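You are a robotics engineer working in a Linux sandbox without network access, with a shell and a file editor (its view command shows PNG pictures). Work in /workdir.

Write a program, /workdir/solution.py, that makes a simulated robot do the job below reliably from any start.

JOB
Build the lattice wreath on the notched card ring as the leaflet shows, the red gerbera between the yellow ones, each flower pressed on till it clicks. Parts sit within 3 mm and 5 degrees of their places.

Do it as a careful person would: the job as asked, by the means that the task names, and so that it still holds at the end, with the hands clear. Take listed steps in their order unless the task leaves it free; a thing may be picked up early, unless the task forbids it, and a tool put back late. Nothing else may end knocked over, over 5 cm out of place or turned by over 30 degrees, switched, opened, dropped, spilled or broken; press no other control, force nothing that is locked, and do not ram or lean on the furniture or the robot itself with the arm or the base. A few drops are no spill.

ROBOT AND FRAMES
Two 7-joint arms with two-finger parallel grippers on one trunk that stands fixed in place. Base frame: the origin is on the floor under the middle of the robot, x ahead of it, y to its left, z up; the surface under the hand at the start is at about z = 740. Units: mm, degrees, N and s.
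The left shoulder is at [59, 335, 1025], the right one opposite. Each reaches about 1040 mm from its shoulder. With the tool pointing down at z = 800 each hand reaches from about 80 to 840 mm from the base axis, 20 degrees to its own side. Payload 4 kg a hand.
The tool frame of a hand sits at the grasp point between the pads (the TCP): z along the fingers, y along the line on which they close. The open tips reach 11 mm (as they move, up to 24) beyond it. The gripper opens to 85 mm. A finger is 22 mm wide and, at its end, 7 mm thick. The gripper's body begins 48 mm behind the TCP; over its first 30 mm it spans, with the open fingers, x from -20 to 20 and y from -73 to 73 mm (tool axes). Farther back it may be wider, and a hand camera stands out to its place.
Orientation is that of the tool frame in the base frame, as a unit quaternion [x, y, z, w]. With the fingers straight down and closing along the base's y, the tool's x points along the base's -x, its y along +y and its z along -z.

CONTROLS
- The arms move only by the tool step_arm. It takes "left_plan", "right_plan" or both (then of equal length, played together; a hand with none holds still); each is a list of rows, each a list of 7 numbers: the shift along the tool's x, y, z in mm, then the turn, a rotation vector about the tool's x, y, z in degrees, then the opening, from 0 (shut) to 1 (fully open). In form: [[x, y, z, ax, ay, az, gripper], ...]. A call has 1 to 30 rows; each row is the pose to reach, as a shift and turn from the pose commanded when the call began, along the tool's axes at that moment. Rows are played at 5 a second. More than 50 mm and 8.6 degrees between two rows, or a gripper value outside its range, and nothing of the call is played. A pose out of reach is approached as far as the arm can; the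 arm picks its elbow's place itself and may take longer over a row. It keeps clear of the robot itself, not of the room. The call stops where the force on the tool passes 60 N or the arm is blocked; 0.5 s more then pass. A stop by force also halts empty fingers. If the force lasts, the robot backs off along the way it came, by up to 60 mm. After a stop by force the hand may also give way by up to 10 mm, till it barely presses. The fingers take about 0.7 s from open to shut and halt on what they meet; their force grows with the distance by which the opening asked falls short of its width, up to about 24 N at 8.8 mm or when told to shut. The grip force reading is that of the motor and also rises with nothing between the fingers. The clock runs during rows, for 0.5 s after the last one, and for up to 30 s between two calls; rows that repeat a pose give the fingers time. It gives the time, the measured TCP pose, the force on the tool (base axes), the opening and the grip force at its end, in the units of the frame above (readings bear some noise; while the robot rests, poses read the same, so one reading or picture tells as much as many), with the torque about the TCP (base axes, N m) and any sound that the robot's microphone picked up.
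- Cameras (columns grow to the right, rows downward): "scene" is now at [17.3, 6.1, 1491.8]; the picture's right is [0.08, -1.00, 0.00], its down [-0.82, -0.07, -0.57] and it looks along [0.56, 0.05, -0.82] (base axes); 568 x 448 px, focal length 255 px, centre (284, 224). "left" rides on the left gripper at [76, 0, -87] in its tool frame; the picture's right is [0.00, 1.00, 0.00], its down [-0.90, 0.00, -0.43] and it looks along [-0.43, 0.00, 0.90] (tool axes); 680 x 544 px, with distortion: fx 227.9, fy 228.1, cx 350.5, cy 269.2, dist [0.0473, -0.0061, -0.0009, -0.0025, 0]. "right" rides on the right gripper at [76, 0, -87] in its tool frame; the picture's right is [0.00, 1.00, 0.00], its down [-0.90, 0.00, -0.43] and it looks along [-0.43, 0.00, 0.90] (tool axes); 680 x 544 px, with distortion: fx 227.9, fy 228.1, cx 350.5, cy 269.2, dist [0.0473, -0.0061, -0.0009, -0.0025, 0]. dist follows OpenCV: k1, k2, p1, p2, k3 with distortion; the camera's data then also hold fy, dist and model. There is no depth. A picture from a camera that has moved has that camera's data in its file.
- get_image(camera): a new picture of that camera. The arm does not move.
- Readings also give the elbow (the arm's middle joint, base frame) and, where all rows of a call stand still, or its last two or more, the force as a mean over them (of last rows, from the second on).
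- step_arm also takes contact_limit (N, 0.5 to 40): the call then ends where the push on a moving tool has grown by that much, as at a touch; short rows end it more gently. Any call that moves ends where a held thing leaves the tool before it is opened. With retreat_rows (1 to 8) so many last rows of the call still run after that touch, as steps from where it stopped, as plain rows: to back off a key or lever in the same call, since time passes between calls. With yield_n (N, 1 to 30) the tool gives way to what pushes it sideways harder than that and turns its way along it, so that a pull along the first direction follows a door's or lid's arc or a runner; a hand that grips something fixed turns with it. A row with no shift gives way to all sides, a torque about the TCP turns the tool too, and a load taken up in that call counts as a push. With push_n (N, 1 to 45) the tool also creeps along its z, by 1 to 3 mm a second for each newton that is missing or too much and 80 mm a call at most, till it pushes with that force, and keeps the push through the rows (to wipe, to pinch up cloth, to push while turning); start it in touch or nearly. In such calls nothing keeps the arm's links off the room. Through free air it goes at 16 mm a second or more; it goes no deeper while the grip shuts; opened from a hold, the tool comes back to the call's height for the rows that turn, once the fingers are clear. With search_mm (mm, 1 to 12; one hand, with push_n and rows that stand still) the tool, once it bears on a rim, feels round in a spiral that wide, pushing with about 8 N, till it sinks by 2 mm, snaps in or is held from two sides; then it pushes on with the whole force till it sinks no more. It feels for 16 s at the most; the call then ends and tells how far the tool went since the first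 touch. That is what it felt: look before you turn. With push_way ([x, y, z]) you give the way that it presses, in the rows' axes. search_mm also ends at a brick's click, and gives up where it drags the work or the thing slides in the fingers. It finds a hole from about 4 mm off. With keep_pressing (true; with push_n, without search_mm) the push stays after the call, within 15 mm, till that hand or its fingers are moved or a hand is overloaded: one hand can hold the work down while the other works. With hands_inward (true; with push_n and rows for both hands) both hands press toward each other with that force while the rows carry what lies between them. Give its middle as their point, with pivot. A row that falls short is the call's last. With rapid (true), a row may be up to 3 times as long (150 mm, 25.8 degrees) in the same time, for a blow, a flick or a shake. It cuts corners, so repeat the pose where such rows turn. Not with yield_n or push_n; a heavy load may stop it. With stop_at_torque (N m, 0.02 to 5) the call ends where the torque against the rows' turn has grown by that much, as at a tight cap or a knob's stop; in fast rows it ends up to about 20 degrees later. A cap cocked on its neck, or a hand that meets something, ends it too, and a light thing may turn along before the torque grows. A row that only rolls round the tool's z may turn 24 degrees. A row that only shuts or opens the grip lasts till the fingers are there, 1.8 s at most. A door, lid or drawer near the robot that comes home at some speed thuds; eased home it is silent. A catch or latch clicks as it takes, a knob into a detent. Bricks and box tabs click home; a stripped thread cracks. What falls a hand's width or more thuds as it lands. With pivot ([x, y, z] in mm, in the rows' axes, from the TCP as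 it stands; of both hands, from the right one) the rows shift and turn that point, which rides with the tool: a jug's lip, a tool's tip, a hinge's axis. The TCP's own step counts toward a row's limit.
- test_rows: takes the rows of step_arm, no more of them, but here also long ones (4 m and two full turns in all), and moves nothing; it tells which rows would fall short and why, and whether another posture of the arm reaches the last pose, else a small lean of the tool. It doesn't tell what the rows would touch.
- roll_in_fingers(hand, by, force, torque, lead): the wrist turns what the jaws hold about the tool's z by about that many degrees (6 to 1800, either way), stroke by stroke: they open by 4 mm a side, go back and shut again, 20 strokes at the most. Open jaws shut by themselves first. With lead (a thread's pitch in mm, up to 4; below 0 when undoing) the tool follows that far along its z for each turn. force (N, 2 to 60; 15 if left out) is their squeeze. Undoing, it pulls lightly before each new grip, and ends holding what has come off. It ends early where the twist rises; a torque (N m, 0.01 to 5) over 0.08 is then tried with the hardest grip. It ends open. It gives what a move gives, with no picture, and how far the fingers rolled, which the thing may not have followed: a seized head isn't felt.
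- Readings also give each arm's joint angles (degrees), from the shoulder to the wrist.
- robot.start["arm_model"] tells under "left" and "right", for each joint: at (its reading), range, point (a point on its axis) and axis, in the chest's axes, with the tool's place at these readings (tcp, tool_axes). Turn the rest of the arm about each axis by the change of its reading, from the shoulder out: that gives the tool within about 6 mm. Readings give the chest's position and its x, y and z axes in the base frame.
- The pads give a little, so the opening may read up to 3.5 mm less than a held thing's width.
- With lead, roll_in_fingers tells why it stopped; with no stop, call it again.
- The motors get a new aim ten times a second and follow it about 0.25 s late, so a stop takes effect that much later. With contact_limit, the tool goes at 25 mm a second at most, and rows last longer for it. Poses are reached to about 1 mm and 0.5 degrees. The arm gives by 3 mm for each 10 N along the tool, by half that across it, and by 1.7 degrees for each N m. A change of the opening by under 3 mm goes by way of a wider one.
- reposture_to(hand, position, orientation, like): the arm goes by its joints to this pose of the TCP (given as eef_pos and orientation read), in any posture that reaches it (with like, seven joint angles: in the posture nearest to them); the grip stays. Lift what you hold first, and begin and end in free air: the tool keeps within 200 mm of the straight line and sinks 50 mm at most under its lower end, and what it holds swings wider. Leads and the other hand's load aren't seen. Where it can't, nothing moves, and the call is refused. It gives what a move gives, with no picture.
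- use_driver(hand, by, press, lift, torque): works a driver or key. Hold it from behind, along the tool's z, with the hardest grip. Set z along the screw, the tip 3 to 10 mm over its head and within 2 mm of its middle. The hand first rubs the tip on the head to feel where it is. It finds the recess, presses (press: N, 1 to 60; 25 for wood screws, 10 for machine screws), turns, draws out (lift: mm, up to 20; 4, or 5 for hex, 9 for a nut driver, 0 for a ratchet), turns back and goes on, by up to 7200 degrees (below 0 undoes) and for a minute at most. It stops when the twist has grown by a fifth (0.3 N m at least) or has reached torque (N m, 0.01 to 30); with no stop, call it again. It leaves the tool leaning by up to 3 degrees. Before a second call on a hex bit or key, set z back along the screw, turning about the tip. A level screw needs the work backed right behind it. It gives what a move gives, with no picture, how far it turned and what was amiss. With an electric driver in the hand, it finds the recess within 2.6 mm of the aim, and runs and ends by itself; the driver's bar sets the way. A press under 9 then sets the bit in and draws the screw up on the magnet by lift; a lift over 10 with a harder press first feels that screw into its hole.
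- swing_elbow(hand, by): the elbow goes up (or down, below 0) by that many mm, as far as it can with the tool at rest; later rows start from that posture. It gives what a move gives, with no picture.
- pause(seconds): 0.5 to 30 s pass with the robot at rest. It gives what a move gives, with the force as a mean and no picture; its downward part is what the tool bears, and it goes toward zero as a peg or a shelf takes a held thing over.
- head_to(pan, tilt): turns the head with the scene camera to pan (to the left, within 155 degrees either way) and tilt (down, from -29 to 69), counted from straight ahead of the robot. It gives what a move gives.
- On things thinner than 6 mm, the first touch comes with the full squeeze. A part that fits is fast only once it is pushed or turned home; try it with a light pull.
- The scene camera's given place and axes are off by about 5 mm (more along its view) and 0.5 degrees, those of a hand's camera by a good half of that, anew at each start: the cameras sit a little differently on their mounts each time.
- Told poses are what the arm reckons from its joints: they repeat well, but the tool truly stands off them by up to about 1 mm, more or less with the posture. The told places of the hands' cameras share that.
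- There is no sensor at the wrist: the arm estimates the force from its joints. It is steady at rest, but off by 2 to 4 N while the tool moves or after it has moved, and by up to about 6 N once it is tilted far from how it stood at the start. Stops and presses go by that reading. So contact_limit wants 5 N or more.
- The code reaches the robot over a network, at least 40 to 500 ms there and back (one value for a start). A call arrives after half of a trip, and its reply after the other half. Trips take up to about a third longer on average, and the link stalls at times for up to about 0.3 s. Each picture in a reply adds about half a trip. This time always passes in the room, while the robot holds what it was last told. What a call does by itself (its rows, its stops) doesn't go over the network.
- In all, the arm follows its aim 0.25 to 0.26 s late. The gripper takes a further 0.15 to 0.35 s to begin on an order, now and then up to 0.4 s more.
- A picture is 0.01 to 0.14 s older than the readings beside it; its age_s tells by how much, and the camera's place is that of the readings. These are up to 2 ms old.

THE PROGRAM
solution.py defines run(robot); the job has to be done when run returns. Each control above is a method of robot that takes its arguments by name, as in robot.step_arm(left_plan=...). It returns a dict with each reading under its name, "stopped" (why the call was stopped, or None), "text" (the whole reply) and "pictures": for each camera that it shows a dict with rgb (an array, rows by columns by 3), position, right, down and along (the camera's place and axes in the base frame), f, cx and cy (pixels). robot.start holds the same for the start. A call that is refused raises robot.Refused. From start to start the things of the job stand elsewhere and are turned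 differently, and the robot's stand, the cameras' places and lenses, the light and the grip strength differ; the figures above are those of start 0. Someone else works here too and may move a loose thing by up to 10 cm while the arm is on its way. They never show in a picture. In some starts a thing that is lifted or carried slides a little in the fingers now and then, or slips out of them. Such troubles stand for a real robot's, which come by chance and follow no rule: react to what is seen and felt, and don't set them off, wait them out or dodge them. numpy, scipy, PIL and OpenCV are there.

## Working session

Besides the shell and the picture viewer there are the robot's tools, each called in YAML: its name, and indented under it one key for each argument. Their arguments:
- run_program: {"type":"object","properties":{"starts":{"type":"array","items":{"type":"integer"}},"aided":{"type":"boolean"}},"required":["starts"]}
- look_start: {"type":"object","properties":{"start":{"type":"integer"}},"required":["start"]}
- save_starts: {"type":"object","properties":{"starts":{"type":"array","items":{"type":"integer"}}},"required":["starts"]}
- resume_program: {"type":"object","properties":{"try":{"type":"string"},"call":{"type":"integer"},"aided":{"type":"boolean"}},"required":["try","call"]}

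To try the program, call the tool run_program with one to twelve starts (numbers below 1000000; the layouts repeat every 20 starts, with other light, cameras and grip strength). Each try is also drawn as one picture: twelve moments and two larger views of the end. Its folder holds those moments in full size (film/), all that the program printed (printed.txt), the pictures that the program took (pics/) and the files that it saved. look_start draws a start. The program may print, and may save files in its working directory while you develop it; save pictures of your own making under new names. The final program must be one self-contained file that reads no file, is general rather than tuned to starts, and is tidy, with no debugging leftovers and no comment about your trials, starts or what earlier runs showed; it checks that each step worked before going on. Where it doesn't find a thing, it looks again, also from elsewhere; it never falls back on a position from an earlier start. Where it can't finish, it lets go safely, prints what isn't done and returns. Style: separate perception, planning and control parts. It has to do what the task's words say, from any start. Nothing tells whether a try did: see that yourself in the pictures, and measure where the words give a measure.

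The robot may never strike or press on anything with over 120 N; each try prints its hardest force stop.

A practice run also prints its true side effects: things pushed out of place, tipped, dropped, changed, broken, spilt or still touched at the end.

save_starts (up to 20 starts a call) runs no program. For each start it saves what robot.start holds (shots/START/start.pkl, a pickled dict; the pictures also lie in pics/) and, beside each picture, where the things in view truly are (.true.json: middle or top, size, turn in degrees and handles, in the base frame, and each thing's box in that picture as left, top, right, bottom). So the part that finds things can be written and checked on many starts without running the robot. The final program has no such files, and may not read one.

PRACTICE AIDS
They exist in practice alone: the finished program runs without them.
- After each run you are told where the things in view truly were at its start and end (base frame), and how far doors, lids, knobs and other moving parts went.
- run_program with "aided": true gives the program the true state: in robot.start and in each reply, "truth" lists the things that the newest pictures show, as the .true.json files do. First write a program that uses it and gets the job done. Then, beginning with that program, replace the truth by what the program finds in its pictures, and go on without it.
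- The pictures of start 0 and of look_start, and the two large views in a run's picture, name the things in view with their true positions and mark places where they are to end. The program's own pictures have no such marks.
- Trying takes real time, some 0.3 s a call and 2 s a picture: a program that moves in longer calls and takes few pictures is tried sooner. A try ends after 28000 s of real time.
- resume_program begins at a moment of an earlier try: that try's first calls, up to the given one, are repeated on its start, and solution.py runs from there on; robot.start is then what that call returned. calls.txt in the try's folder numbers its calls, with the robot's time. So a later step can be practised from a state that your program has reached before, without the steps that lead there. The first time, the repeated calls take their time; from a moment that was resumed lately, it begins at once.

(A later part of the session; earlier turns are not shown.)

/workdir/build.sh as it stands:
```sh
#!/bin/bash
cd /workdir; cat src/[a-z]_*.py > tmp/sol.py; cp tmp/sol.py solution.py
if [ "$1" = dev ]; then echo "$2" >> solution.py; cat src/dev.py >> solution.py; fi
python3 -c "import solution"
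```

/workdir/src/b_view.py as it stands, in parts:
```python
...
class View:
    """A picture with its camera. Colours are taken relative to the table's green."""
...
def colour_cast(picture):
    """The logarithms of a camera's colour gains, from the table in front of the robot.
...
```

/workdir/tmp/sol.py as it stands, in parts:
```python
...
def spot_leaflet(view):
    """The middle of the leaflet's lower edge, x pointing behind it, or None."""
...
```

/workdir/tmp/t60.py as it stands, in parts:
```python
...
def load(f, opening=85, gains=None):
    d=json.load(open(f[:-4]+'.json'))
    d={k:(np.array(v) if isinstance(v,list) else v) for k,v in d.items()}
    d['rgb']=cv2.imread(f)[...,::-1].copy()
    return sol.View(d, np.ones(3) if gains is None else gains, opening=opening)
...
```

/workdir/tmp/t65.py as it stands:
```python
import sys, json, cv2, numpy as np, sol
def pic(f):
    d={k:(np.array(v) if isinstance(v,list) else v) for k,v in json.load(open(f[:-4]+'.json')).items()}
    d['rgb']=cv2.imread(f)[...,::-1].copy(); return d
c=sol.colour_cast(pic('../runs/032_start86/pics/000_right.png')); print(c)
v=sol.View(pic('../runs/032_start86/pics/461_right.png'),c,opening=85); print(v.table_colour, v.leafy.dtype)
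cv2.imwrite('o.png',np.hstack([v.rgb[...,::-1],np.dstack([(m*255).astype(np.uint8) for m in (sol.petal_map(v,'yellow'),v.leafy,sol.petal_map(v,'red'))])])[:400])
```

View /workdir/tmp/o.png

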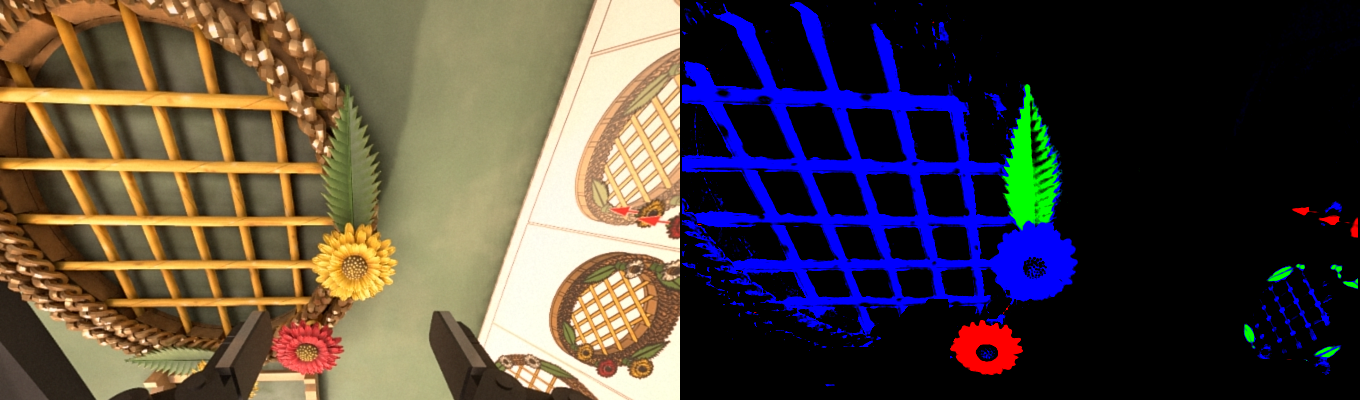

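run_program:
  starts: [1045,1046,1047,1048,1049,1050,1051,1052]
  aided: true

```text
start 1045: the program ran to its end; ended at 654 s after 422 calls; force stops 0; side effects: none; picture: runs/034_start1045/film.png
truly, at the start (base frame, mm): notched card ring middle [434.0, 19.0, 766.0], turned -92.0 degrees; long lattice stick middle [441.0, -176.0, 757.0], turned -8.0 degrees; long lattice stick middle [437.0, -202.0, 757.0], turned -8.0 degrees; long lattice stick middle [433.0, -229.0, 757.0], turned -8.0 degrees; short lattice stick middle [419.0, -336.0, 757.0], turned -8.0 degrees; short lattice stick middle [415.0, -363.0, 757.0], turned -8.0 degrees; long lattice stick middle [430.0, -256.0, 757.0], turned -8.0 degrees; long lattice stick middle [426.0, -283.0, 757.0], turned -8.0 degrees; long lattice stick middle [423.0, -309.0, 757.0], turned -8.0 degrees; short lattice stick middle [649.0, -355.0, 747.0], turned 99.0 degrees; short lattice stick middle [384.0, -485.0, 746.0], turned 38.0 degrees; bronze plait middle [460.0, 378.0, 747.0], turned -91.0 degrees; fern sprig middle [653.0, 189.0, 744.0], turned -95.0 degrees; fern sprig middle [630.0, 8.0, 744.0], turned -84.0 degrees; fern sprig middle [735.0, -264.0, 744.0], turned -77.0 degrees; fern sprig middle [636.0, -343.0, 744.0], turned 177.0 degrees
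truly, at the end (base frame, mm): notched card ring middle [426.0, 21.0, 766.0], turned -92.0 degrees; long lattice stick middle [426.0, 21.0, 748.0], turned 88.0 degrees; long lattice stick middle [464.0, 20.0, 748.0], turned 88.0 degrees; long lattice stick middle [388.0, 23.0, 748.0], turned 88.0 degrees; short lattice stick middle [502.0, 19.0, 748.0], turned 89.0 degrees; short lattice stick middle [350.0, 23.0, 748.0], turned 88.0 degrees; long lattice stick middle [425.0, 21.0, 755.0], turned -2.0 degrees; long lattice stick middle [425.0, -17.0, 755.0], turned -1.0 degrees; long lattice stick middle [427.0, 59.0, 755.0], turned -1.0 degrees; short lattice stick middle [423.0, -55.0, 755.0], turned 178.0 degrees; short lattice stick middle [428.0, 97.0, 755.0], turned 179.0 degrees; bronze plait middle [426.0, 20.0, 767.0], turned -92.0 degrees; fern sprig middle [553.0, 43.0, 778.0], turned 91.0 degrees; fern sprig middle [396.0, -106.0, 778.0], turned 177.0 degrees; fern sprig middle [416.0, 150.0, 778.0], turned 15.0 degrees; fern sprig middle [297.0, 37.0, 778.0], turned -108.0 degrees

start 1046: the program ran to its end; ended at 811 s after 437 calls; force stops 0; side effects: none; picture: runs/034_start1046/film.png
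truly, at the start (base frame, mm): notched card ring middle [397.0, 0.0, 766.0], turned -90.0 degrees; long lattice stick middle [388.0, -193.0, 757.0], turned 0.0 degrees; long lattice stick middle [388.0, -220.0, 757.0], turned 0.0 degrees; long lattice stick middle [388.0, -247.0, 757.0], turned 0.0 degrees; short lattice stick middle [405.0, -538.0, 743.0], turned 11.0 degrees; short lattice stick middle [388.0, -382.0, 757.0], turned 0.0 degrees; long lattice stick middle [388.0, -274.0, 757.0], turned 0.0 degrees; long lattice stick middle [388.0, -301.0, 757.0], turned 0.0 degrees; long lattice stick middle [388.0, -328.0, 757.0], turned 0.0 degrees; short lattice stick middle [388.0, -409.0, 757.0], turned 0.0 degrees; short lattice stick middle [619.0, -387.0, 743.0], turned 83.0 degrees; bronze plait middle [401.0, 337.0, 747.0], turned -90.0 degrees; fern sprig middle [611.0, 197.0, 744.0], turned 98.0 degrees; fern sprig middle [697.0, -319.0, 744.0], turned 45.0 degrees; fern sprig middle [572.0, -209.0, 744.0], turned -40.0 degrees; fern sprig middle [599.0, -338.0, 744.0], turned -101.0 degrees
truly, at the end (base frame, mm): notched card ring middle [391.0, -1.0, 766.0], turned -89.0 degrees; long lattice stick middle [392.0, -1.0, 748.0], turned 91.0 degrees; long lattice stick middle [429.0, -1.0, 748.0], turned 91.0 degrees; long lattice stick middle [353.0, -1.0, 748.0], turned 91.0 degrees; short lattice stick middle [390.0, 75.0, 755.0], turned -179.0 degrees; short lattice stick middle [316.0, -2.0, 748.0], turned 91.0 degrees; long lattice stick middle [391.0, -1.0, 755.0], turned -179.0 degrees; long lattice stick middle [391.0, -39.0, 755.0], turned 1.0 degrees; long lattice stick middle [390.0, 37.0, 755.0], turned 1.0 degrees; short lattice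 stick middle [392.0, -77.0, 755.0], turned 1.0 degrees; short lattice stick middle [467.0, 1.0, 748.0], turned 91.0 degrees; bronze plait middle [391.0, -1.0, 767.0], turned -89.0 degrees; fern sprig middle [518.0, 28.0, 778.0], turned 93.0 degrees; fern sprig middle [262.0, 11.0, 778.0], turned -105.0 degrees; fern sprig middle [376.0, 128.0, 778.0], turned 17.0 degrees; fern sprig middle [366.0, -128.0, 778.0], turned 179.0 degrees

start 1047: the program ran to its end; ended at 688 s after 429 calls; force stops 0; side effects: none; picture: runs/034_start1047/film.png
truly, at the start (base frame, mm): notched card ring middle [397.0, -50.0, 766.0], turned -90.0 degrees; long lattice stick middle [370.0, -226.0, 757.0], turned 2.0 degrees; long lattice stick middle [371.0, -253.0, 757.0], turned 2.0 degrees; long lattice stick middle [372.0, -280.0, 757.0], turned 2.0 degrees; short lattice stick middle [375.0, -387.0, 757.0], turned 2.0 degrees; short lattice stick middle [376.0, -414.0, 757.0], turned 2.0 degrees; long lattice stick middle [373.0, -306.0, 757.0], turned 2.0 degrees; long lattice stick middle [373.0, -333.0, 757.0], turned 2.0 degrees; long lattice stick middle [374.0, -360.0, 757.0], turned 2.0 degrees; short lattice stick middle [687.0, -452.0, 743.0], turned -101.0 degrees; short lattice stick middle [463.0, -603.0, 743.0], turned 176.0 degrees; bronze plait middle [389.0, 308.0, 747.0], turned -90.0 degrees; fern sprig middle [622.0, 18.0, 744.0], turned 13.0 degrees; fern sprig middle [561.0, -345.0, 744.0], turned -87.0 degrees; fern sprig middle [653.0, -311.0, 744.0], turned -103.0 degrees; fern sprig middle [614.0, -486.0, 744.0], turned -16.0 degrees
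truly, at the end (base frame, mm): notched card ring middle [391.0, -49.0, 766.0], turned -89.0 degrees; long lattice stick middle [391.0, -49.0, 748.0], turned 91.0 degrees; long lattice stick middle [429.0, -49.0, 748.0], turned 91.0 degrees; long lattice stick middle [353.0, -50.0, 748.0], turned 91.0 degrees; short lattice stick middle [467.0, -48.0, 748.0], turned 91.0 degrees; short lattice stick middle [315.0, -50.0, 748.0], turned 91.0 degrees; long lattice stick middle [391.0, -49.0, 755.0], turned 1.0 degrees; long lattice stick middle [391.0, -87.0, 755.0], turned 1.0 degrees; long lattice stick middle [390.0, -12.0, 755.0], turned 1.0 degrees; short lattice stick middle [390.0, 27.0, 755.0], turned 1.0 degrees; short lattice stick middle [392.0, -125.0, 755.0], turned -179.0 degrees; bronze plait middle [390.0, -49.0, 767.0], turned -89.0 degrees; fern sprig middle [365.0, -177.0, 778.0], turned 179.0 degrees; fern sprig middle [376.0, 81.0, 778.0], turned 17.0 degrees; fern sprig middle [517.0, -20.0, 778.0], turned 93.0 degrees; fern sprig middle [262.0, -38.0, 778.0], turned -105.0 degrees

start 1048: the program ran to its end; ended at 800 s after 499 calls; force stops 0; side effects: none; picture: runs/034_start1048/film.png
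truly, at the start (base frame, mm): notched card ring middle [427.0, 84.0, 766.0], turned -89.0 degrees; long lattice stick middle [427.0, -114.0, 757.0], turned 1.0 degrees; long lattice stick middle [427.0, -141.0, 757.0], turned 1.0 degrees; long lattice stick middle [428.0, -168.0, 757.0], turned 1.0 degrees; short lattice stick middle [657.0, -226.0, 746.0], turned -95.0 degrees; short lattice stick middle [431.0, -303.0, 757.0], turned 1.0 degrees; long lattice stick middle [429.0, -195.0, 757.0], turned 1.0 degrees; long lattice stick middle [429.0, -222.0, 757.0], turned 1.0 degrees; long lattice stick middle [430.0, -249.0, 757.0], turned 1.0 degrees; short lattice stick middle [432.0, -330.0, 757.0], turned 1.0 degrees; short lattice stick middle [449.0, -454.0, 746.0], turned 62.0 degrees; bronze plait middle [437.0, 448.0, 747.0], turned -94.0 degrees; fern sprig middle [679.0, 85.0, 744.0], turned -86.0 degrees; fern sprig middle [674.0, -223.0, 751.0], turned -25.0 degrees; fern sprig middle [673.0, -121.0, 745.0], turned 13.0 degrees; fern sprig middle [434.0, -455.0, 752.0], turned -160.0 degrees
truly, at the end (base frame, mm): notched card ring middle [425.0, 76.0, 766.0], turned -85.0 degrees; long lattice stick middle [425.0, 75.0, 748.0], turned 95.0 degrees; long lattice stick middle [462.0, 79.0, 748.0], turned 94.0 degrees; long lattice stick middle [387.0, 73.0, 748.0], turned 95.0 degrees; short lattice stick middle [500.0, 81.0, 748.0], turned -85.0 degrees; short lattice stick middle [349.0, 69.0, 748.0], turned 95.0 degrees; long lattice stick middle [424.0, 76.0, 755.0], turned 4.0 degrees; long lattice stick middle [427.0, 38.0, 755.0], turned 5.0 degrees; long lattice stick middle [421.0, 114.0, 755.0], turned 4.0 degrees; short lattice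 stick middle [429.0, 0.0, 755.0], turned 5.0 degrees; short lattice stick middle [419.0, 152.0, 755.0], turned -176.0 degrees; bronze plait middle [425.0, 76.0, 767.0], turned -85.0 degrees; fern sprig middle [295.0, 79.0, 778.0], turned -101.0 degrees; fern sprig middle [547.0, 113.0, 778.0], turned 97.0 degrees; fern sprig middle [401.0, 203.0, 778.0], turned 20.0 degrees; fern sprig middle [407.0, -52.0, 778.0], turned -177.0 degrees

start 1049: the program ran to its end; ended at 802 s after 415 calls; force stops 0; side effects: none; picture: runs/034_start1049/film.png
truly, at the start (base frame, mm): notched card ring middle [383.0, 35.0, 766.0], turned -86.0 degrees; long lattice stick middle [370.0, -174.0, 757.0], turned -1.0 degrees; long lattice stick middle [369.0, -201.0, 757.0], turned -1.0 degrees; long lattice stick middle [369.0, -228.0, 757.0], turned -1.0 degrees; short lattice stick middle [629.0, -238.0, 743.0], turned 167.0 degrees; short lattice stick middle [506.0, -521.0, 743.0], turned 19.0 degrees; long lattice stick middle [368.0, -255.0, 757.0], turned -1.0 degrees; long lattice stick middle [367.0, -282.0, 757.0], turned -1.0 degrees; long lattice stick middle [367.0, -309.0, 757.0], turned -1.0 degrees; short lattice stick middle [365.0, -390.0, 757.0], turned -1.0 degrees; short lattice stick middle [364.0, -417.0, 757.0], turned -1.0 degrees; bronze plait middle [400.0, 381.0, 747.0], turned -89.0 degrees; fern sprig middle [654.0, 89.0, 744.0], turned -107.0 degrees; fern sprig middle [640.0, -40.0, 744.0], turned 46.0 degrees; fern sprig middle [626.0, -155.0, 744.0], turned -3.0 degrees; fern sprig middle [609.0, -385.0, 744.0], turned 98.0 degrees
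truly, at the end (base frame, mm): notched card ring middle [381.0, 26.0, 766.0], turned -85.0 degrees; long lattice stick middle [381.0, 25.0, 748.0], turned 95.0 degrees; long lattice stick middle [419.0, 28.0, 748.0], turned 95.0 degrees; long lattice stick middle [343.0, 22.0, 748.0], turned 95.0 degrees; short lattice stick middle [457.0, 32.0, 748.0], turned -85.0 degrees; short lattice stick middle [374.0, 101.0, 755.0], turned -175.0 degrees; long lattice stick middle [381.0, 26.0, 755.0], turned -175.0 degrees; long lattice stick middle [385.0, -12.0, 755.0], turned -175.0 degrees; long lattice stick middle [378.0, 64.0, 755.0], turned -175.0 degrees; short lattice stick middle [306.0, 19.0, 748.0], turned 95.0 degrees; short lattice stick middle [387.0, -50.0, 755.0], turned 5.0 degrees; bronze plait middle [382.0, 25.0, 767.0], turned -85.0 degrees; fern sprig middle [252.0, 27.0, 778.0], turned -100.0 degrees; fern sprig middle [365.0, -103.0, 778.0], turned -176.0 degrees; fern sprig middle [357.0, 152.0, 778.0], turned 18.0 degrees; fern sprig middle [505.0, 63.0, 778.0], turned 97.0 degrees

start 1050: the program ran to its end; ended at 615 s after 391 calls; force stops 0; side effects: none; picture: runs/034_start1050/film.png
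truly, at the start (base frame, mm): notched card ring middle [442.0, 7.0, 766.0], turned -91.0 degrees; long lattice stick middle [420.0, -177.0, 757.0], turned 2.0 degrees; long lattice stick middle [421.0, -204.0, 757.0], turned 2.0 degrees; long lattice stick middle [422.0, -231.0, 757.0], turned 2.0 degrees; short lattice stick middle [425.0, -338.0, 757.0], turned 2.0 degrees; short lattice stick middle [426.0, -365.0, 757.0], turned 2.0 degrees; long lattice stick middle [423.0, -258.0, 757.0], turned 2.0 degrees; long lattice stick middle [423.0, -284.0, 757.0], turned 2.0 degrees; long lattice stick middle [424.0, -311.0, 757.0], turned 2.0 degrees; short lattice stick middle [427.0, -392.0, 757.0], turned 2.0 degrees; short lattice stick middle [695.0, -334.0, 746.0], turned -109.0 degrees; bronze plait middle [443.0, 389.0, 747.0], turned -86.0 degrees; fern sprig middle [678.0, 150.0, 744.0], turned -112.0 degrees; fern sprig middle [642.0, 16.0, 744.0], turned -104.0 degrees; fern sprig middle [697.0, -193.0, 744.0], turned 170.0 degrees; fern sprig middle [659.0, -419.0, 744.0], turned -173.0 degrees
truly, at the end (base frame, mm): notched card ring middle [443.0, 3.0, 766.0], turned -90.0 degrees; long lattice stick middle [443.0, 3.0, 748.0], turned 89.0 degrees; long lattice stick middle [481.0, 2.0, 748.0], turned 89.0 degrees; long lattice stick middle [405.0, 3.0, 748.0], turned 89.0 degrees; short lattice stick middle [519.0, 2.0, 748.0], turned 90.0 degrees; short lattice stick middle [367.0, 4.0, 748.0], turned 89.0 degrees; long lattice stick middle [443.0, 3.0, 755.0], turned -1.0 degrees; long lattice stick middle [442.0, -35.0, 755.0], turned -1.0 degrees; long lattice stick middle [442.0, 41.0, 755.0], turned 0.0 degrees; short lattice stick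 middle [442.0, -73.0, 755.0], turned 0.0 degrees; short lattice stick middle [443.0, 79.0, 755.0], turned -1.0 degrees; bronze plait middle [444.0, 3.0, 767.0], turned -90.0 degrees; fern sprig middle [431.0, 132.0, 778.0], turned 16.0 degrees; fern sprig middle [415.0, -124.0, 778.0], turned 177.0 degrees; fern sprig middle [569.0, 30.0, 778.0], turned 92.0 degrees; fern sprig middle [314.0, 18.0, 778.0], turned -107.0 degrees

start 1051: the program ran to its end; ended at 663 s after 401 calls; force stops 0; side effects: none; picture: runs/034_start1051/film.png
truly, at the start (base frame, mm): notched card ring middle [397.0, 0.0, 766.0], turned -90.0 degrees; long lattice stick middle [394.0, -185.0, 757.0], turned 6.0 degrees; long lattice stick middle [397.0, -212.0, 757.0], turned 6.0 degrees; long lattice stick middle [400.0, -239.0, 757.0], turned 6.0 degrees; short lattice stick middle [411.0, -346.0, 757.0], turned 6.0 degrees; short lattice stick middle [608.0, -167.0, 748.0], turned -102.0 degrees; long lattice stick middle [402.0, -266.0, 757.0], turned 6.0 degrees; long lattice stick middle [405.0, -292.0, 757.0], turned 6.0 degrees; long lattice stick middle [408.0, -319.0, 757.0], turned 6.0 degrees; short lattice stick middle [382.0, -531.0, 743.0], turned 7.0 degrees; short lattice stick middle [419.0, -427.0, 757.0], turned 6.0 degrees; bronze plait middle [393.0, 334.0, 747.0], turned -91.0 degrees; fern sprig middle [609.0, 107.0, 744.0], turned -91.0 degrees; fern sprig middle [629.0, -101.0, 744.0], turned -85.0 degrees; fern sprig middle [677.0, -322.0, 744.0], turned 24.0 degrees; fern sprig middle [645.0, -415.0, 744.0], turned -14.0 degrees
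truly, at the end (base frame, mm): notched card ring middle [395.0, 0.0, 766.0], turned -90.0 degrees; long lattice stick middle [395.0, 0.0, 748.0], turned 90.0 degrees; long lattice stick middle [433.0, 0.0, 748.0], turned 90.0 degrees; long lattice stick middle [357.0, 0.0, 748.0], turned 90.0 degrees; short lattice stick middle [470.0, 0.0, 748.0], turned 90.0 degrees; short lattice stick middle [319.0, 1.0, 748.0], turned -90.0 degrees; long lattice stick middle [395.0, 0.0, 755.0], turned 0.0 degrees; long lattice stick middle [395.0, -38.0, 755.0], turned 0.0 degrees; long lattice stick middle [394.0, 38.0, 755.0], turned 0.0 degrees; short lattice stick middle [395.0, 77.0, 755.0], turned 0.0 degrees; short lattice stick middle [395.0, -75.0, 755.0], turned 0.0 degrees; bronze plait middle [395.0, 1.0, 767.0], turned -90.0 degrees; fern sprig middle [266.0, 13.0, 778.0], turned -106.0 degrees; fern sprig middle [381.0, 129.0, 778.0], turned 16.0 degrees; fern sprig middle [521.0, 27.0, 778.0], turned 92.0 degrees; fern sprig middle [368.0, -126.0, 778.0], turned 178.0 degrees

start 1052: the program ran to its end; ended at 709 s after 405 calls; force stops 0; side effects: none; picture: runs/034_start1052/film.png
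truly, at the start (base frame, mm): notched card ring middle [537.0, 44.0, 766.0], turned -89.0 degrees; long lattice stick middle [517.0, -143.0, 757.0], turned -1.0 degrees; long lattice stick middle [516.0, -170.0, 757.0], turned -1.0 degrees; long lattice stick middle [516.0, -197.0, 757.0], turned -1.0 degrees; short lattice stick middle [513.0, -305.0, 757.0], turned -1.0 degrees; short lattice stick middle [513.0, -332.0, 757.0], turned -1.0 degrees; long lattice stick middle [515.0, -224.0, 757.0], turned -1.0 degrees; long lattice stick middle [514.0, -251.0, 757.0], turned -1.0 degrees; long lattice stick middle [514.0, -278.0, 757.0], turned -1.0 degrees; short lattice stick middle [777.0, -225.0, 743.0], turned 49.0 degrees; short lattice stick middle [536.0, -471.0, 746.0], turned -77.0 degrees; bronze plait middle [553.0, 389.0, 747.0], turned -94.0 degrees; fern sprig middle [745.0, 171.0, 744.0], turned 91.0 degrees; fern sprig middle [728.0, 21.0, 744.0], turned -82.0 degrees; fern sprig middle [769.0, -195.0, 744.0], turned 32.0 degrees; fern sprig middle [717.0, -366.0, 744.0], turned 163.0 degrees
truly, at the end (base frame, mm): notched card ring middle [534.0, 38.0, 766.0], turned -87.0 degrees; long lattice stick middle [534.0, 38.0, 748.0], turned -87.0 degrees; long lattice stick middle [573.0, 40.0, 748.0], turned -87.0 degrees; long lattice stick middle [496.0, 36.0, 748.0], turned 93.0 degrees; short lattice stick middle [610.0, 42.0, 748.0], turned -86.0 degrees; short lattice stick middle [458.0, 33.0, 748.0], turned 94.0 degrees; long lattice stick middle [534.0, 38.0, 755.0], turned 4.0 degrees; long lattice stick middle [536.0, 0.0, 755.0], turned 4.0 degrees; long lattice stick middle [532.0, 76.0, 755.0], turned 3.0 degrees; short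 lattice stick middle [530.0, 114.0, 755.0], turned 4.0 degrees; short lattice stick middle [539.0, -37.0, 755.0], turned -176.0 degrees; bronze plait middle [533.0, 38.0, 767.0], turned -87.0 degrees; fern sprig middle [513.0, 166.0, 778.0], turned 20.0 degrees; fern sprig middle [404.0, 44.0, 778.0], turned -104.0 degrees; fern sprig middle [658.0, 73.0, 778.0], turned 96.0 degrees; fern sprig middle [515.0, -90.0, 778.0], turned -179.0 degrees
```

```bash
cd /workdir; for d in runs/034_*; do echo "== $d"; grep -h "CAST" $d/printed.txt | tr '\n' ';'; echo; grep -h "Trouble\|Stopped\|built" $d/printed.txt | sort | uniq -c | sort -rn | head -8; done; cd tmp; python3 chk.py 034 | cut -c1-200; grep -h "leaf off" ../runs/034_*/printed.txt | awk '{print $6}' | sort -n | head -5 | tr '\n' ' '; grep -h -B6 -A4 "force" ../runs/033_start1047/printed.txt | cut -c1-220 | head -40
```

```text
== runs/034_start1045
  CAST scene -0.2 0.0 -0.2;  CAST right 0.16 0.05 -0.05;  CAST left 0.16 -0.05 -0.05;
      1 The wreath is built.
== runs/034_start1046
  CAST scene 0.16 0.0 -0.2;  CAST right -0.2 -0.05 -0.2;  CAST left 0.16 0.05 -0.2;
      1 Trouble with a fern: the fingers closed to 0 mm, not 16
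      1 The wreath is built.
== runs/034_start1047
  CAST scene 0.16 0.0 -0.2;  CAST right -0.2 0.0 -0.05;  CAST left 0.16 -0.05 -0.05;
      1 Trouble with a long stick: it slipped out of the fingers
      1 The wreath is built.
== runs/034_start1048
  CAST scene 0.16 0.05 -0.2;  CAST right 0.16 -0.05 -0.05;  CAST left -0.2 0.05 -0.05;
      2 Trouble with the set-up of the right hand: the ring doesn't show from close by
      1 Trouble with the set-up of the right hand: the views of the ring don't agree
      1 Trouble with a short stick: it isn't where it was seen
      1 The wreath is built.
== runs/034_start1049
  CAST scene 0.16 -0.05 -0.2;  CAST right 0.16 -0.05 -0.2;  CAST left 0.16 -0.05 -0.2;
      1 The wreath is built.
== runs/034_start1050
  CAST scene 0.16 0.0 -0.05;  CAST right -0.2 -0.05 -0.2;  CAST left 0.16 0.0 -0.2;
      1 The wreath is built.
== runs/034_start1051
  CAST scene -0.2 0.0 -0.05;  CAST right -0.2 0.05 -0.05;  CAST left 0.16 0.0 -0.2;
      1 The wreath is built.
== runs/034_start1052
  CAST scene 0.16 0.0 -0.05;  CAST right 0.16 0.05 -0.2;  CAST left -0.2 -0.05 -0.2;
      1 The wreath is built.
1045 built stick 1.1/1 plait 1.0/0 fern 2.0/1 snaps 5 nudges 1 | 
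1046 built stick 1.2/0 plait 0.0/0 fern 1.8/2 snaps 5 nudges 1 | a fern: the fingers closed to 0 mm, not 16
1047 built stick 1.2/0 plait 1.0/0 fern 1.2/0 snaps 5 nudges 0 | a long stick: it slipped out of the finger
1048 built stick 2.7/1 plait 0.0/0 fern 2.6/1 snaps 5 nudges 0 | the set-up of the right hand: the views of; the set-up of the right hand: the ring doe; the set-up of the right hand: the ring doe; a s
1049 built stick 1.4/0 plait 1.4/0 fern 4.0/3 snaps 5 nudges 2 | 
1050 built stick 1.1/1 plait 1.0/0 fern 1.8/1 snaps 5 nudges 0 | 
1051 built stick 1.1/0 plait 1.0/0 fern 1.2/0 snaps 5 nudges 0 | 
1052 built stick 1.4/1 plait 1.0/0 fern 1.9/1 snaps 5 nudges 1 | 
0.59 0.60 0.62 0.66 0.67   CAST scene 0.2 -0.06 0.0
  CAST right 0.2 -0.06 0.1
  CAST left 0.2 0.0 0.1
Trouble with the set-up of the left hand: the ring doesn't show from close by
  #16 swing {'hand': 'left', 'by': 150} [41.0, 44.8, -12.4, 92.6, 12.7, 44.0, 124.8] 45
  #17 step_arm stopped in row 8 (left hand): the force on the tool changed by as much as was asked; the commanded pose now lies on the row's line, as far along as the tool got None [([394.3, -50.5, 763.6], 0.0)]
  #27 swing {'hand': 'left', 'by': 150} [63.2, 38.3, 20.8, 88.0, -15.4, 56.4, -104.0] 297
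  #28 mount left [ 1.01  0.32 -1.93  0.    0.02  0.04] he -0.38
#28 t=46.7 done the set-up of the left hand; ring [396.01 -49.51] 0.16 true-est [ 0.99 -0.49  0.  ] yaw -90.0 tilt 0
Trouble with the set-up of the right hand: the ring doesn't show from close by
  #38 step_arm stopped in row 8 (right hand): the force on the tool changed by as much as was asked; the commanded pose now lies on the row's line, as far along as the tool got None [([395.9, -54.7, 763.8], 0.0)]
  #48 swing {'hand': 'right', 'by': 150} [43.6, 29.8, 2.6, 102.1, -1.4, 48.2, -115.5] 297
Trouble with the set-up of the right hand: the views of the ring don't agree
Trouble with the set-up of the right hand: the ring doesn't show from close by
Trouble with the set-up of the right hand: the ring doesn't show from close by
  #67 swing {'hand': 'right', 'by': 150} [28.1, 39.2, -16.0, 107.3, 17.6, 35.8, 119.7] 45
  #68 step_arm stopped in row 8 (right hand): the force on the tool changed by as much as was asked; the commanded pose now lies on the row's line, as far along as the tool got None [([398.5, -54.8, 763.7], 0.0)]
  #78 swing {'hand': 'right', 'by': 150} [54.2, 30.5, 18.7, 102.5, -12.4, 49.0, -105.1] 297
  #79 mount right [ 4.64 -1.51 -0.53  0.09  0.14 -0.  ] he -0.28
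#79 t=131.0 done the set-up of the right hand; ring [396.57 -49.82] -0.20 true-est [ 0.43 -0.18  0.  ] yaw -90.0 tilt 0
  #87 seen left long [ 369.5  -225.39  758.23] yaw 2.2 tilt 0.1 L 264.2 true-est [ 0.5  -0.61 -1.23] yaw 2.0 tilt 0
--
  #232 swing {'hand': 'right', 'by': 150} [70.6, 31.5, 30.3, 108.9, -21.9, 45.2, -27.9] 230
#233 t=364.3 done a short stick; ring [393.39 -49.63] 0.26 true-est [ 0.61 -0.37  0.  ] yaw -90.0 tilt 0
  #241 seen right short [ 686.86 -451.2   745.35] yaw 79.1 tilt 0.2 L 226.3 true-est [ 0.14 -0.8  -2.35] yaw -101.0 tilt 0
  #241 grasp cost 1 hold 0 tips [ 690.65 -431.56  740.3 ] lean [ 0. -0.  0.] yaw -101 
  #245 picked short in hand [-20.03  -0.    19.05] w 6.8 off aim [0.18 0.05 0.52] yaw 79.0 tilt 0.2 tw 92 q7 98.3 true-est [-0.01 -0.85 -2.14] yaw -101.0 tilt 0
  #248 lower short in hand [-20.52   0.    19.05] w 6.8 off aim [ 0.28 -0.2  -0.16] yaw -179.8 tilt 0.1 tw 49 q7 127.6 true-est [-0.36 -0.04 -3.18] yaw 0.0 tilt 0
  #249 step_arm stopped in row 5 (right hand): the force on the tool changed by as much as was asked; the commanded pose now lies on the row's line, as far along as the tool got None [([372.9, 26.6, 777.2], 6.8)]
  #249 release short in hand [-20.52   0.    19.05] w 6.8 off aim [0. 0. 0.] yaw -179.8 tilt 0.1 tw 49 q7 127.1 true-est [ 0.54  0.36 -2.48] yaw 0.0 tilt 0
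#253 t=394.5 done a short stick; ring [393.7  -49.31] 0.22 true-est [ 0.3  -0.69  0.  ] yaw -90.0 tilt 0
  #260 plait [387.94 308.1  740.  ] yaw 0.3 tilt 0.0 true-est [ 1.06 -0.1   0.  ] yaw -90.0 tilt 0 off seat 358.1
  #260 grasp cost 56 hold 0 tips [507.8  358.43 742.  ] lean [ 0. -0.  0.] yaw 113 
--
Trouble with a yellow flower: it isn't where it was seen
Trouble: GAVE UP a yellow flower
  #497 seen left red [439.78 316.99 740.  ] yaw 0.0 tilt 0.0 L 0.0 
  #497 grasp cost 57 hold 0 tips [439.78 316.99 745.2 ] lean [ 0. -0.  0.] yaw 90 
  #502 picked red in hand [ 0.57 -0.13 25.58] w 54.4 off aim [ 0.1  -0.05  0.19] yaw -90.1 tilt 0.2 tw 93 q7 69.5 
  #505 lower red in hand [ 0.6  -0.02 25.6 ] w 54.4 off aim [ 0.41 -0.41 -0.35] yaw -164.1 tilt 0.3 tw 64 q7 99.0 
```

```bash
cd /workdir; grep -n "leaf off\|NUDGE\|done a fern\|done the last\|done a .* flower\|release fern" runs/034_start1049/printed.txt | cut -c1-200; grep -h "60 N\|passed\|blocked" runs/033_start1047/printed.txt | cut -c1-260; sed -n 1,50p tmp/chk.py; grep -n "def nudge_between" -A22 src/f_control.py
```

```text
85:  #249 release fern in hand [-0.46  0.1  25.56] w 16.0 off aim [-0.31 -0.26 -0.27] yaw 19.9 tilt 0.2 tw 223 q7 -43.2 true-est [ 1.81 -0.54 -0.29] yaw 19.0 tilt 0
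86:  #253 leaf off -0.5 match 0.84 seat yaw 19.9 true-est [ 1.86 -0.49 -0.5 ] yaw 19.0 tilt 0
87:#253 t=488.3 done a fern; ring [379.72  30.29] 3.66 true-est [1.28 0.71 0.  ] yaw -86.0 tilt 0
92:  #266 release fern in hand [ 0.31  0.13 25.5 ] w 16.0 off aim [ 0.31 -0.55 -0.12] yaw 95.7 tilt 0.2 tw 122 q7 46.2 true-est [-0.4  -0.28  0.55] yaw 96.0 tilt 0
93:  #270 leaf off 0.5 match 0.80 seat yaw 95.5 true-est [-0.39 -0.97 -0.5 ] yaw 96.0 tilt 0
94:#270 t=519.3 done a fern; ring [380.31  31.53] 3.71 true-est [ 0.69 -0.53  0.  ] yaw -86.0 tilt 0
99:  #287 release fern in hand [ 0.32  0.11 25.38] w 16.0 off aim [-0.3   0.1   0.21] yaw -178.2 tilt 0.2 tw 33 q7 109.3 true-est [-0.65 -0.51 -0.61] yaw -178.0 tilt 0
101:  #292 leaf off 0.0 match 0.85 seat yaw -178.3 true-est [-0.15 -0.87 -0.5 ] yaw -178.0 tilt 0
102:#292 t=564.2 done a fern; ring [380.64  31.4 ] 3.48 true-est [ 0.36 -0.4   0.  ] yaw -86.0 tilt 0
107:  #306 release fern in hand [-1.2   0.06 25.8 ] w 16.0 off aim [ 0.34 -0.03 -0.02] yaw -102.5 tilt 0.3 tw 130 q7 28.1 true-est [ 0.53 -0.7   0.56] yaw -102.0 tilt 0
108:  #310 leaf off 0.0 match 0.83 seat yaw -102.3 true-est [-0.85  0.86 -0.5 ] yaw -102.0 tilt 0
109:#310 t=596.8 done a fern; ring [381.78  28.65] 3.92 true-est [-0.78  1.35  0.  ] yaw -86.0 tilt 0
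116:#325 t=624.8 done a yellow flower; ring [381.28  29.49] 3.90 true-est [-0.28  0.51  0.  ] yaw -86.0 tilt 0
123:#340 t=651.5 done a red flower; ring [381.07  29.72] 3.96 true-est [-0.07  0.28  0.  ] yaw -86.0 tilt 0
130:#355 t=681.1 done a yellow flower; ring [381.96  29.34] 4.01 true-est [ 0.04 -2.34  0.  ] yaw -86.0 tilt 0
137:#371 t=716.5 done a white flower; ring [380.18  27.1 ] 4.06 true-est [ 0.82 -0.1   0.  ] yaw -85.0 tilt 0
145:#388 t=748.5 done a white flower; ring [381.31  25.65] 4.63 true-est [-0.31  0.35  0.  ] yaw -85.0 tilt 0
146:  #390 leaf off -0.5 match 0.68 seat yaw 96.5 true-est [-0.3  -0.39 -0.5 ] yaw 97.0 tilt 0
147:#390 t=750.8 done the last look at a fern; ring [380.85  25.82] 4.69 true-est [0.15 0.18 0.  ] yaw -85.0 tilt 0
148:  #393 leaf off 2.0 match 0.71 seat yaw -177.1 true-est [ 0.03 -1.72 -0.5 ] yaw -176.0 tilt 0
149:  #393 NUDGE
150:  #400 leaf off 1.2 match 0.69 seat yaw -177.1 true-est [ 0.76  0.06 -0.5 ] yaw -175.0 tilt 0
151:#400 t=770.7 done the last look at a fern; ring [380.92  25.87] 4.73 true-est [0.08 0.13 0.  ] yaw -85.0 tilt 0
153:  #404 leaf off -3.5 match 0.76 seat yaw 20.9 true-est [ 1.06 -2.59 -0.5 ] yaw 18.0 tilt 0
154:  #404 NUDGE
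156:  #412 leaf off -2.0 match 0.76 seat yaw 21.0 true-est [ 0.34 -0.98 -0.5 ] yaw 18.0 tilt 0
157:#412 t=795.5 done the last look at a fern; ring [380.76  25.23] 4.79 true-est [0.24 0.77 0.  ] yaw -85.0 tilt 0
158:  #414 leaf off 1.0 match 0.82 seat yaw -101.4 true-est [ 0.29 -0.33 -0.5 ] yaw -100.0 tilt 0
159:#414 t=798.1 done the last look at a fern; ring [381.69  24.89] 4.82 true-est [-0.69  1.11  0.  ] yaw -85.0 tilt 0
  #825 step_arm stopped in row 17 (right hand): the force on the tool passed its limit at 60 N (the readings are from after the stop); the commanded pose is now the measured one None [([823.2, -180.6, 854.2], 72.7)]
  #825 ODD {'stops so far': '1, the hardest at 60 N'}
Trouble with a white flower: stopped in row 17 (right hand): the force on the tool passed its limit at 60 N (the readings are from after the stop); the commanded pose is now the measured one
  #826 ODD {'stops so far': '1, the hardest at 60 N'}
  #828 ODD {'stops so far': '1, the hardest at 60 N'}
  #830 ODD {'stops so far': '1, the hardest at 60 N'}
  #831 ODD {'stops so far': '1, the hardest at 60 N'}
  #833 ODD {'stops so far': '1, the hardest at 60 N'}
  #835 ODD {'stops so far': '1, the hardest at 60 N'}
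"""Worst true deviations of the finished wreath (dev aided runs): python3 chk.py 028"""
from tl import *
for run in sys.argv[1:]:
  for d in sorted(glob.glob(f'../runs/{run}_start*'),key=lambda s:int(s.split('start')[-1])):
    L=pickle.load(open(d+'/log.pkl','rb'));W={}
    for l in L[-4:]:
        T=l['truth'];r=named(T,'ring')
        if not r: continue
        R=Frame.level([*r[0]['centre'][:2],740],r[0]['yaw']+90).inverse()
        for t in T:
            p=R(t['centre']);y=t['yaw']+R.yaw;n=t['name']
            if 'stick' in n: s=min(SLOTS,key=lambda s:np.linalg.norm(s.frame.origin-p));k='stick';e=(np.linalg.norm(s.frame.origin-p),abs(wrap(y-s.frame.yaw,180)))
            elif 'plait' in n: k='plait';e=(np.linalg.norm(p-UP*27),max(abs(wrap(y+90)),t['tilt']))
            elif 'fern' in n: f=min(map(fern_seat,FERN_TURNS),key=lambda f:np.linalg.norm(f([46.5,0,4.5])-p));k='fern';e=(np.linalg.norm(f([46.5,0,4.5])-p),max(abs(wrap(y-f.yaw)),t['tilt']))
            elif 'ring' in n: continue
            elif level_distance(p,0)<150: k='flower';e=(np.linalg.norm(PEGS+UP*54-p,axis=1).min(),t['tilt'])
            else: continue
            W[k]=np.maximum(W.get(k,0),e)
    P=open(d+'/printed.txt').read()
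    print(d.split('start')[-1],'built' if 'wreath is built' in P else 'FAILED',' '.join(f'{k} {e[0]:.1f}/{e[1]:.0f}' for k,e in W.items()),'snaps',P.count('snap'),'nudges',P.count('NUDGE'),'|','; '.join(l[13:55] for l in P.split('\n') if l.startswith('Trouble')))
220:    def nudge_between(self, pose, width):
221-        """Comes down open and narrows the fingers to this width, to centre a thing."""
222-        self.travel(pose.moved(UP * 25), FULL_OPENING)
223-        self.feel(pose)
224-        self.set_fingers(width)
225-        self.set_fingers(width + 14)
226-        self.move(drawn_clear(self.aim), step=18.0)
227-
228-    def draw_out(self):
229-        """Draws a fern that slopes up along its leaf: its lower end may be under a stick."""
230-        along = (self.aim @ self.held.frame).axes[:, 0]
231-        if abs(along[2]) > 0.2:
232-            self.move(self.aim.moved(along * np.sign(along[2]) * 14), step=5.0)
233-
234-    def lift(self):
235-        self.move(self.aim.moved(UP * 25), step=12.0)
236-
237-    def carrying_to(self, frame):
238-        """The tool's pose that has the held part at this frame."""
239-        return frame @ self.held.frame.inverse()
240-
241-    def easiest_seat(self, seats):
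242-        """The index of the seat that is easiest to take the held part to."""
```

```bash
cd /workdir; grep -n "class Obstacles" -A48 src/e_plan.py; grep -n "def inspection_poses" -A26 src/e_plan.py; grep -n "^def plan_grasp" -A50 src/e_plan.py; ls runs/033_start1047/pics | tail -12 | tr '\n' ' '; cd tmp; python3 - <<'E'
import pickle,numpy as np
np.set_printoptions(precision=1,suppress=True)
L=pickle.load(open('../runs/033_start1047/log.pkl','rb'))
for l in L[-8:]: print(l['n'],l['hand'],l['aim'][0],l['where'],l['guess'][0],l['guess'][1][0])
import t65, sol
for f in ('005','007'):
    p=t65.pic(f'../runs/033_start1047/pics/{f}_scene.png')
    for g in (np.zeros(3),np.array([0.23,0,-0.07])):
        q=dict(p,rgb=np.clip(p['rgb']*np.exp(g),0,255)); r=sol.spot_leaflet(sol.View(q,sol.colour_cast(q))); print(r and (r.origin,r.yaw))
E
```

```text
99:class Obstacles:
100-    """What a hand has to keep clear of."""
101-    leaflet: Frame                  # or None
102-    wreath: np.ndarray              # points on top of all that is built
103-    failed: list                    # tool poses at which the fingers got no hold
104-
105-    def leaflet_distance(self, points):
106-        """How far the nearest of these points is from the leaflet and its stand."""
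107-        if self.leaflet is None:
108-            return np.inf
109-        x, y, z = np.moveaxis(self.leaflet.inverse()(points), -1, 0)
110-        c, s, _ = heading(LEAFLET_LEAN)
111-        outside = [z * s - x * c, np.abs(y) - LEAFLET_WIDTH / 2, z - LEAFLET_HEIGHT]
112-        return np.max(outside, axis=0).min()
113-
114-    def crowding(self, pose, opening):
115-        """A cost for bringing the fingers, their knuckles or the camera near the leaflet."""
116-        return 10 * max(0, 11 - self.leaflet_distance(hand_corners(pose, opening, opening)))
117-
118-    def wrist_room(self, pose):
119-        wrist = pose([0, 0, -WRIST_TO_TCP])
120-        return min(self.leaflet_distance(wrist), np.linalg.norm(self.wreath - wrist, axis=1).min())
121-
122-    def overlap(self, pose, width, opening):
123-        """How far the hand would have to draw back to be clear of the wreath."""
124-        x, y, z = pose.inverse()(self.wreath).T
125-        margin = 1.5
126-        return max((reach + margin - z)[(x0 - margin < x) & (x < x1 + margin) & (y0 < np.abs(y))
127-                                        & (np.abs(y) < y1 + margin)].max(initial=0)
128-                   for x0, x1, y0, y1, reach in hand_boxes(width, opening))
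129-
130-    def failures_at(self, pose):
131-        """About how often a grasp like this one has failed."""
132-        def likeness(other):
133-            turned = np.linalg.norm(turn_vector(pose.axes.T @ other.axes))
134-            apart = np.hypot(level_distance(pose.origin, other.origin) / 8, wrap(turned, 180) / 20)
135-            return np.exp(-apart ** 2) * (1.0 if turned < 90 else 0.5)
136-
137-        return sum(map(likeness, self.failed))
138-
139-
140-def within_reach(hand, pose, pivot, axis=None):
141-    """The pose, leant about the pivot by as little as brings it within the arm's reach."""
142-    if axis is None:
143-        axis = unit(np.cross(UP, pose.origin - shoulder(hand)))
144-    leans = np.outer(sorted(np.arange(-30.0, 31), key=abs), axis)
145-    wrists = Rotation.from_rotvec(leans, degrees=True).apply(pose([0, 0, -WRIST_TO_TCP]) - pivot)
146-    reached = np.linalg.norm(wrists + pivot + UP * 30 - shoulder(hand), axis=1) < ARM_SPAN - 4
147-    return pose.turned_about(pivot, leans[reached.argmax()])
189:def inspection_poses(hand, part, yaw, obstacles, other_side):
190-    """Two poses from which to measure a part: to its side, and over it."""
191-    def cost(pose):
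192-        sight_lines = np.linspace(pose(CAMERA_PLACE), part.ends, 20)[:-1]
193-        return (strain(hand, pose) + obstacles.crowding(pose, FULL_OPENING) + 0.2 * pose.origin[0]
194-                + 200 * (obstacles.leaflet_distance(sight_lines) < 0))
195-
196-    height, back = (185.0, 60) if part.family == "stick" else (97.0, 38)
197-    eye = part.place - heading(yaw) * back
198-    best, other = sorted((look_pose(hand, eye + heading(yaw + way) * (40 + height / 2), height, yaw)
199-                          for way in (-90, 90)), key=cost)
200-    return (other if other_side and cost(other) < cost(best) + 100 else best,
201-            look_pose(hand, eye, height, yaw))
202-
203-
204-@dataclass
205-class Hold:
206-    """A way to hold a part."""
207-    tips: np.ndarray                # the point between the ends of the fingers
208-    yaw: float
209-    up: np.ndarray                  # from there toward the wrist
210-    width: float                    # once the fingers hold the part
211-    opening: float                  # on the way in
212-    play: float = 3.5               # by how much the width may be off
213-    spare: float = 0.0              # by how much higher the fingers would still hold it
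214-    cost: float = 0.0
215-    makeshift: bool = False         # good only for putting the part down elsewhere
331:def plan_grasp(hand, part, seats, obstacles, view=None):
332-    """The easiest grasp for taking a stick, fern or flower to one of these seats, if any.
333-
334-    The hand leans toward the robot where the leaflet is near or the seats are far.
335-    """
336-    best = None
337-    for hold in sorted(HOLDS[part.family](part), key=lambda hold: hold.cost):
338-        if best and best.cost < hold.cost:
339-            break
340-        for lean in (0, 8, 16):
341-            grasp = grasp_for(hand, hold, view, lean)
342-            overlap = obstacles.overlap(grasp.pose, hold.width, hold.opening)
343-            grasp.raised = min(overlap, hold.spare)
344-            grasp.pose = drawn_back(grasp.pose, grasp.raised)
345-            crowding = obstacles.crowding(grasp.pose, hold.opening)
346-            grasp.cost += (crowding + 5 * overlap + 150 * np.sqrt(max(0, overlap - hold.spare - 1))
347-                           + 150 * obstacles.failures_at(grasp.pose))
348-            to_tool = held_frame(grasp.pose, part).inverse()
349-            at_seat = min((strain(hand, seat @ to_tool) for seat in seats if not hold.makeshift),
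350-                          default=0)
351-            grasp.cost += 0.5 * at_seat
352-            if view:
353-                grasp.cost += 0.05 * abs(wrap(hold.yaw - yaw_and_lean(view.tool)[0]))
354-            best = grasp if not best or grasp.cost < best.cost else best
355-            if not crowding and at_seat < OUT_OF_REACH:
356-                break
357-    return best
358-
359-
360-def plan_plait_grasp(hand, plait, ring, obstacles, view):
361-    """A grasp across the plait's rim, on the side of the ring that faces this arm."""
362-    grasps = []
363-    for angle, way in product(np.arange(0, 360, 7.5), (-90, 90)):
364-        if np.abs(wrap(angle - np.array(PEG_ANGLES))).min() < 12:
365-            continue
366-        hold = Hold(plait(heading(angle) * PEG_CIRCLE + UP * 2), plait.yaw + angle + way,
367-                    plait.axes[:, 2], PLAIT_WIDTH, PLAIT_OPENING)
368-        grasp = grasp_for(hand, hold, view, may_roll=False)
369-        grasp.cost += (strain(hand, ring @ plait.inverse() @ grasp.pose)
370-                       + 0.3 * abs(wrap(ring.yaw + angle - 135 * SIDE[hand]))
371-                       + obstacles.crowding(grasp.pose, hold.opening)
372-                       + 10 * obstacles.overlap(grasp.pose, hold.width, hold.opening)
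373-                       + 150 * obstacles.failures_at(grasp.pose))
374-        grasps.append(grasp)
375-    return min(grasps, key=lambda grasp: grasp.cost)
376-
377-
378-def observer_pose(hand, ring, holder):
379-    """Where the free hand watches the eyelets that are far from the holding hand."""
380-    pegs = ring(PEGS)
381-    far = pegs[level_distance(pegs, holder.origin) > 150].mean(axis=0) - ring.origin
883_left.json 883_left.png 885_left.json 885_left.png 889_right.json 889_right.png 891_right.json 891_right.png 894_left.json 894_left.png 896_left.json 896_left.png 817 left [824.3 206.  837.1] ['add_flower', 'fetch_for_peg', 'inspect'] white [857.4 187.  740. ]
819 left [857.5 223.3 990.1] ['choose', 'candidates', 'overviews'] white [857.4 187.  740. ]
821 left [620.1 336.4 990. ] ['choose', 'candidates', 'overviews'] white [857.4 187.  740. ]
823 left [560.   66.2 989.8] ['choose', 'candidates', 'overviews'] white [857.4 187.  740. ]
827 right [454.2 -25.1 851.5] ['straighten_fern', 'sight_seated_fern', 'watch_ring'] white [894.  -93.4 740. ]
829 right [ 305.9 -175.2  850.1] ['straighten_fern', 'sight_seated_fern', 'watch_ring'] white [894.  -93.4 740. ]
832 left [376.2 142.  849.7] ['straighten_fern', 'sight_seated_fern', 'watch_ring'] white [894.  -93.4 740. ]
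834 left [262.4  25.9 849.9] ['straighten_fern', 'sight_seated_fern', 'watch_ring'] white [894.  -93.4 740. ]
[ 0.1  0.  -0.1]
[147.5 143.5 102.6] float32Traceback (most recent call last):
  File "<stdin>", line 7, in <module>
  File "/workdir/tmp/t65.py", line 3, in pic
    d={k:(np.array(v) if isinstance(v,list) else v) for k,v in json.load(open(f[:-4]+'.json')).items()}
                                                                         ~~~~^^^^^^^^^^^^^^^^
FileNotFoundError: [Errno 2] No such file or directory: '../runs/033_start1047/pics/005_scene.json'
```

```bash
cd /workdir; ./build.sh; cd tmp; cat > pc.py <<'E'
import json, cv2, numpy as np
def pic(f):
    d={k:(np.array(v) if isinstance(v,list) else v) for k,v in json.load(open(f[:-4]+'.json')).items()}
    d['rgb']=cv2.imread(f)[...,::-1].copy(); return d
E
cat > t66.py <<'E'
import glob, numpy as np, sol, pickle
from pc import pic
from multiprocessing import Pool
def one(d):
    for k,f in enumerate(sorted(glob.glob(d+'/pics/*_scene.png'))[1:3]):
        p=pic(f); r=sol.spot_leaflet(sol.View(p,sol.colour_cast(p)))
        if r: return d,k,r.origin[0],r.origin[1],r.yaw
    return d,-1,0,0,0
if __name__=='__main__':
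    ds={}
    for d in sorted(glob.glob('/workdir/runs/0*_start*')):
        if len(glob.glob(d+'/pics/*_scene.png'))>=3: ds[d.split('start')[-1]]=d
    with Pool(2) as p: R=p.map(one,list(ds.values()))
    pickle.dump(R,open('t66.pkl','wb'))
    for lay in range(20):
        A=np.array([r[1:] for r in R if int(r[0].split('start')[-1])%20==lay])
        print(lay,len(A),'views',A[:,0].astype(int),'median',np.median(A[:,1:],axis=0).round(),'range',np.ptp(A[:,1:],axis=0).round())
E
time python3 t66.py
```

```text
0 8 views [0 0 0 0 0 0 0 0] median [716. 129.   0.] range [25. 16.  0.]
1 7 views [0 0 0 0 0 0 0] median [729.  43.  -6.] range [597. 473.  12.]
2 10 views [0 0 0 0 0 0 0 0 0 0] median [800. 144.  -4.] range [34. 18.  4.]
3 8 views [0 0 0 0 0 0 0 0] median [784.  61.  -5.] range [22. 15.  2.]
4 8 views [0 0 0 0 0 0 0 0] median [699. -24.   0.] range [31. 15.  0.]
5 8 views [0 0 0 0 0 0 0 0] median [723.  43.  -4.] range [20. 19.  0.]
6 7 views [0 0 0 0 0 0 0] median [661.  -8.   0.] range [15. 27.  0.]
7 8 views [0 0 0 0 0 0 0 0] median [711. -92.   0.] range [22. 16.  2.]
8 8 views [0 0 0 0 0 0 0 0] median [753.  37.   0.] range [28. 21.  0.]
9 8 views [0 0 0 0 0 0 0 0] median [715.  73.   0.] range [20. 17.  0.]
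10 8 views [0 0 0 0 0 0 0 0] median [737.  65.   0.] range [19. 29.  4.]
11 8 views [0 0 0 0 0 0 0 0] median [688. -40.  -4.] range [21. 24.  4.]
12 9 views [0 0 0 0 0 0 0 0 0] median [844. 143.  -6.] range [24. 18.  2.]
13 8 views [0 0 0 0 0 0 0 0] median [802.  86.   0.] range [20. 18.  0.]
14 7 views [0 0 0 0 0 0 0] median [711. 109.   0.] range [23. 19.  0.]
15 7 views [0 0 0 0 0 0 0] median [787.  48.   0.] range [35. 18.  0.]
16 5 views [0 0 0 0 0] median [740.  49.   0.] range [24. 17.  0.]
17 6 views [0 0 0 0 0 0] median [808.  27.   0.] range [14. 21.  0.]
18 7 views [0 0 0 0 0 0 0] median [806.  50.  -4.] range [29. 12.  2.]
19 6 views [0 0 0 0 0 0] median [763. -37.   0.] range [28. 23.  0.]
real	0m18.619s
user	0m33.938s
sys	0m1.166s
```

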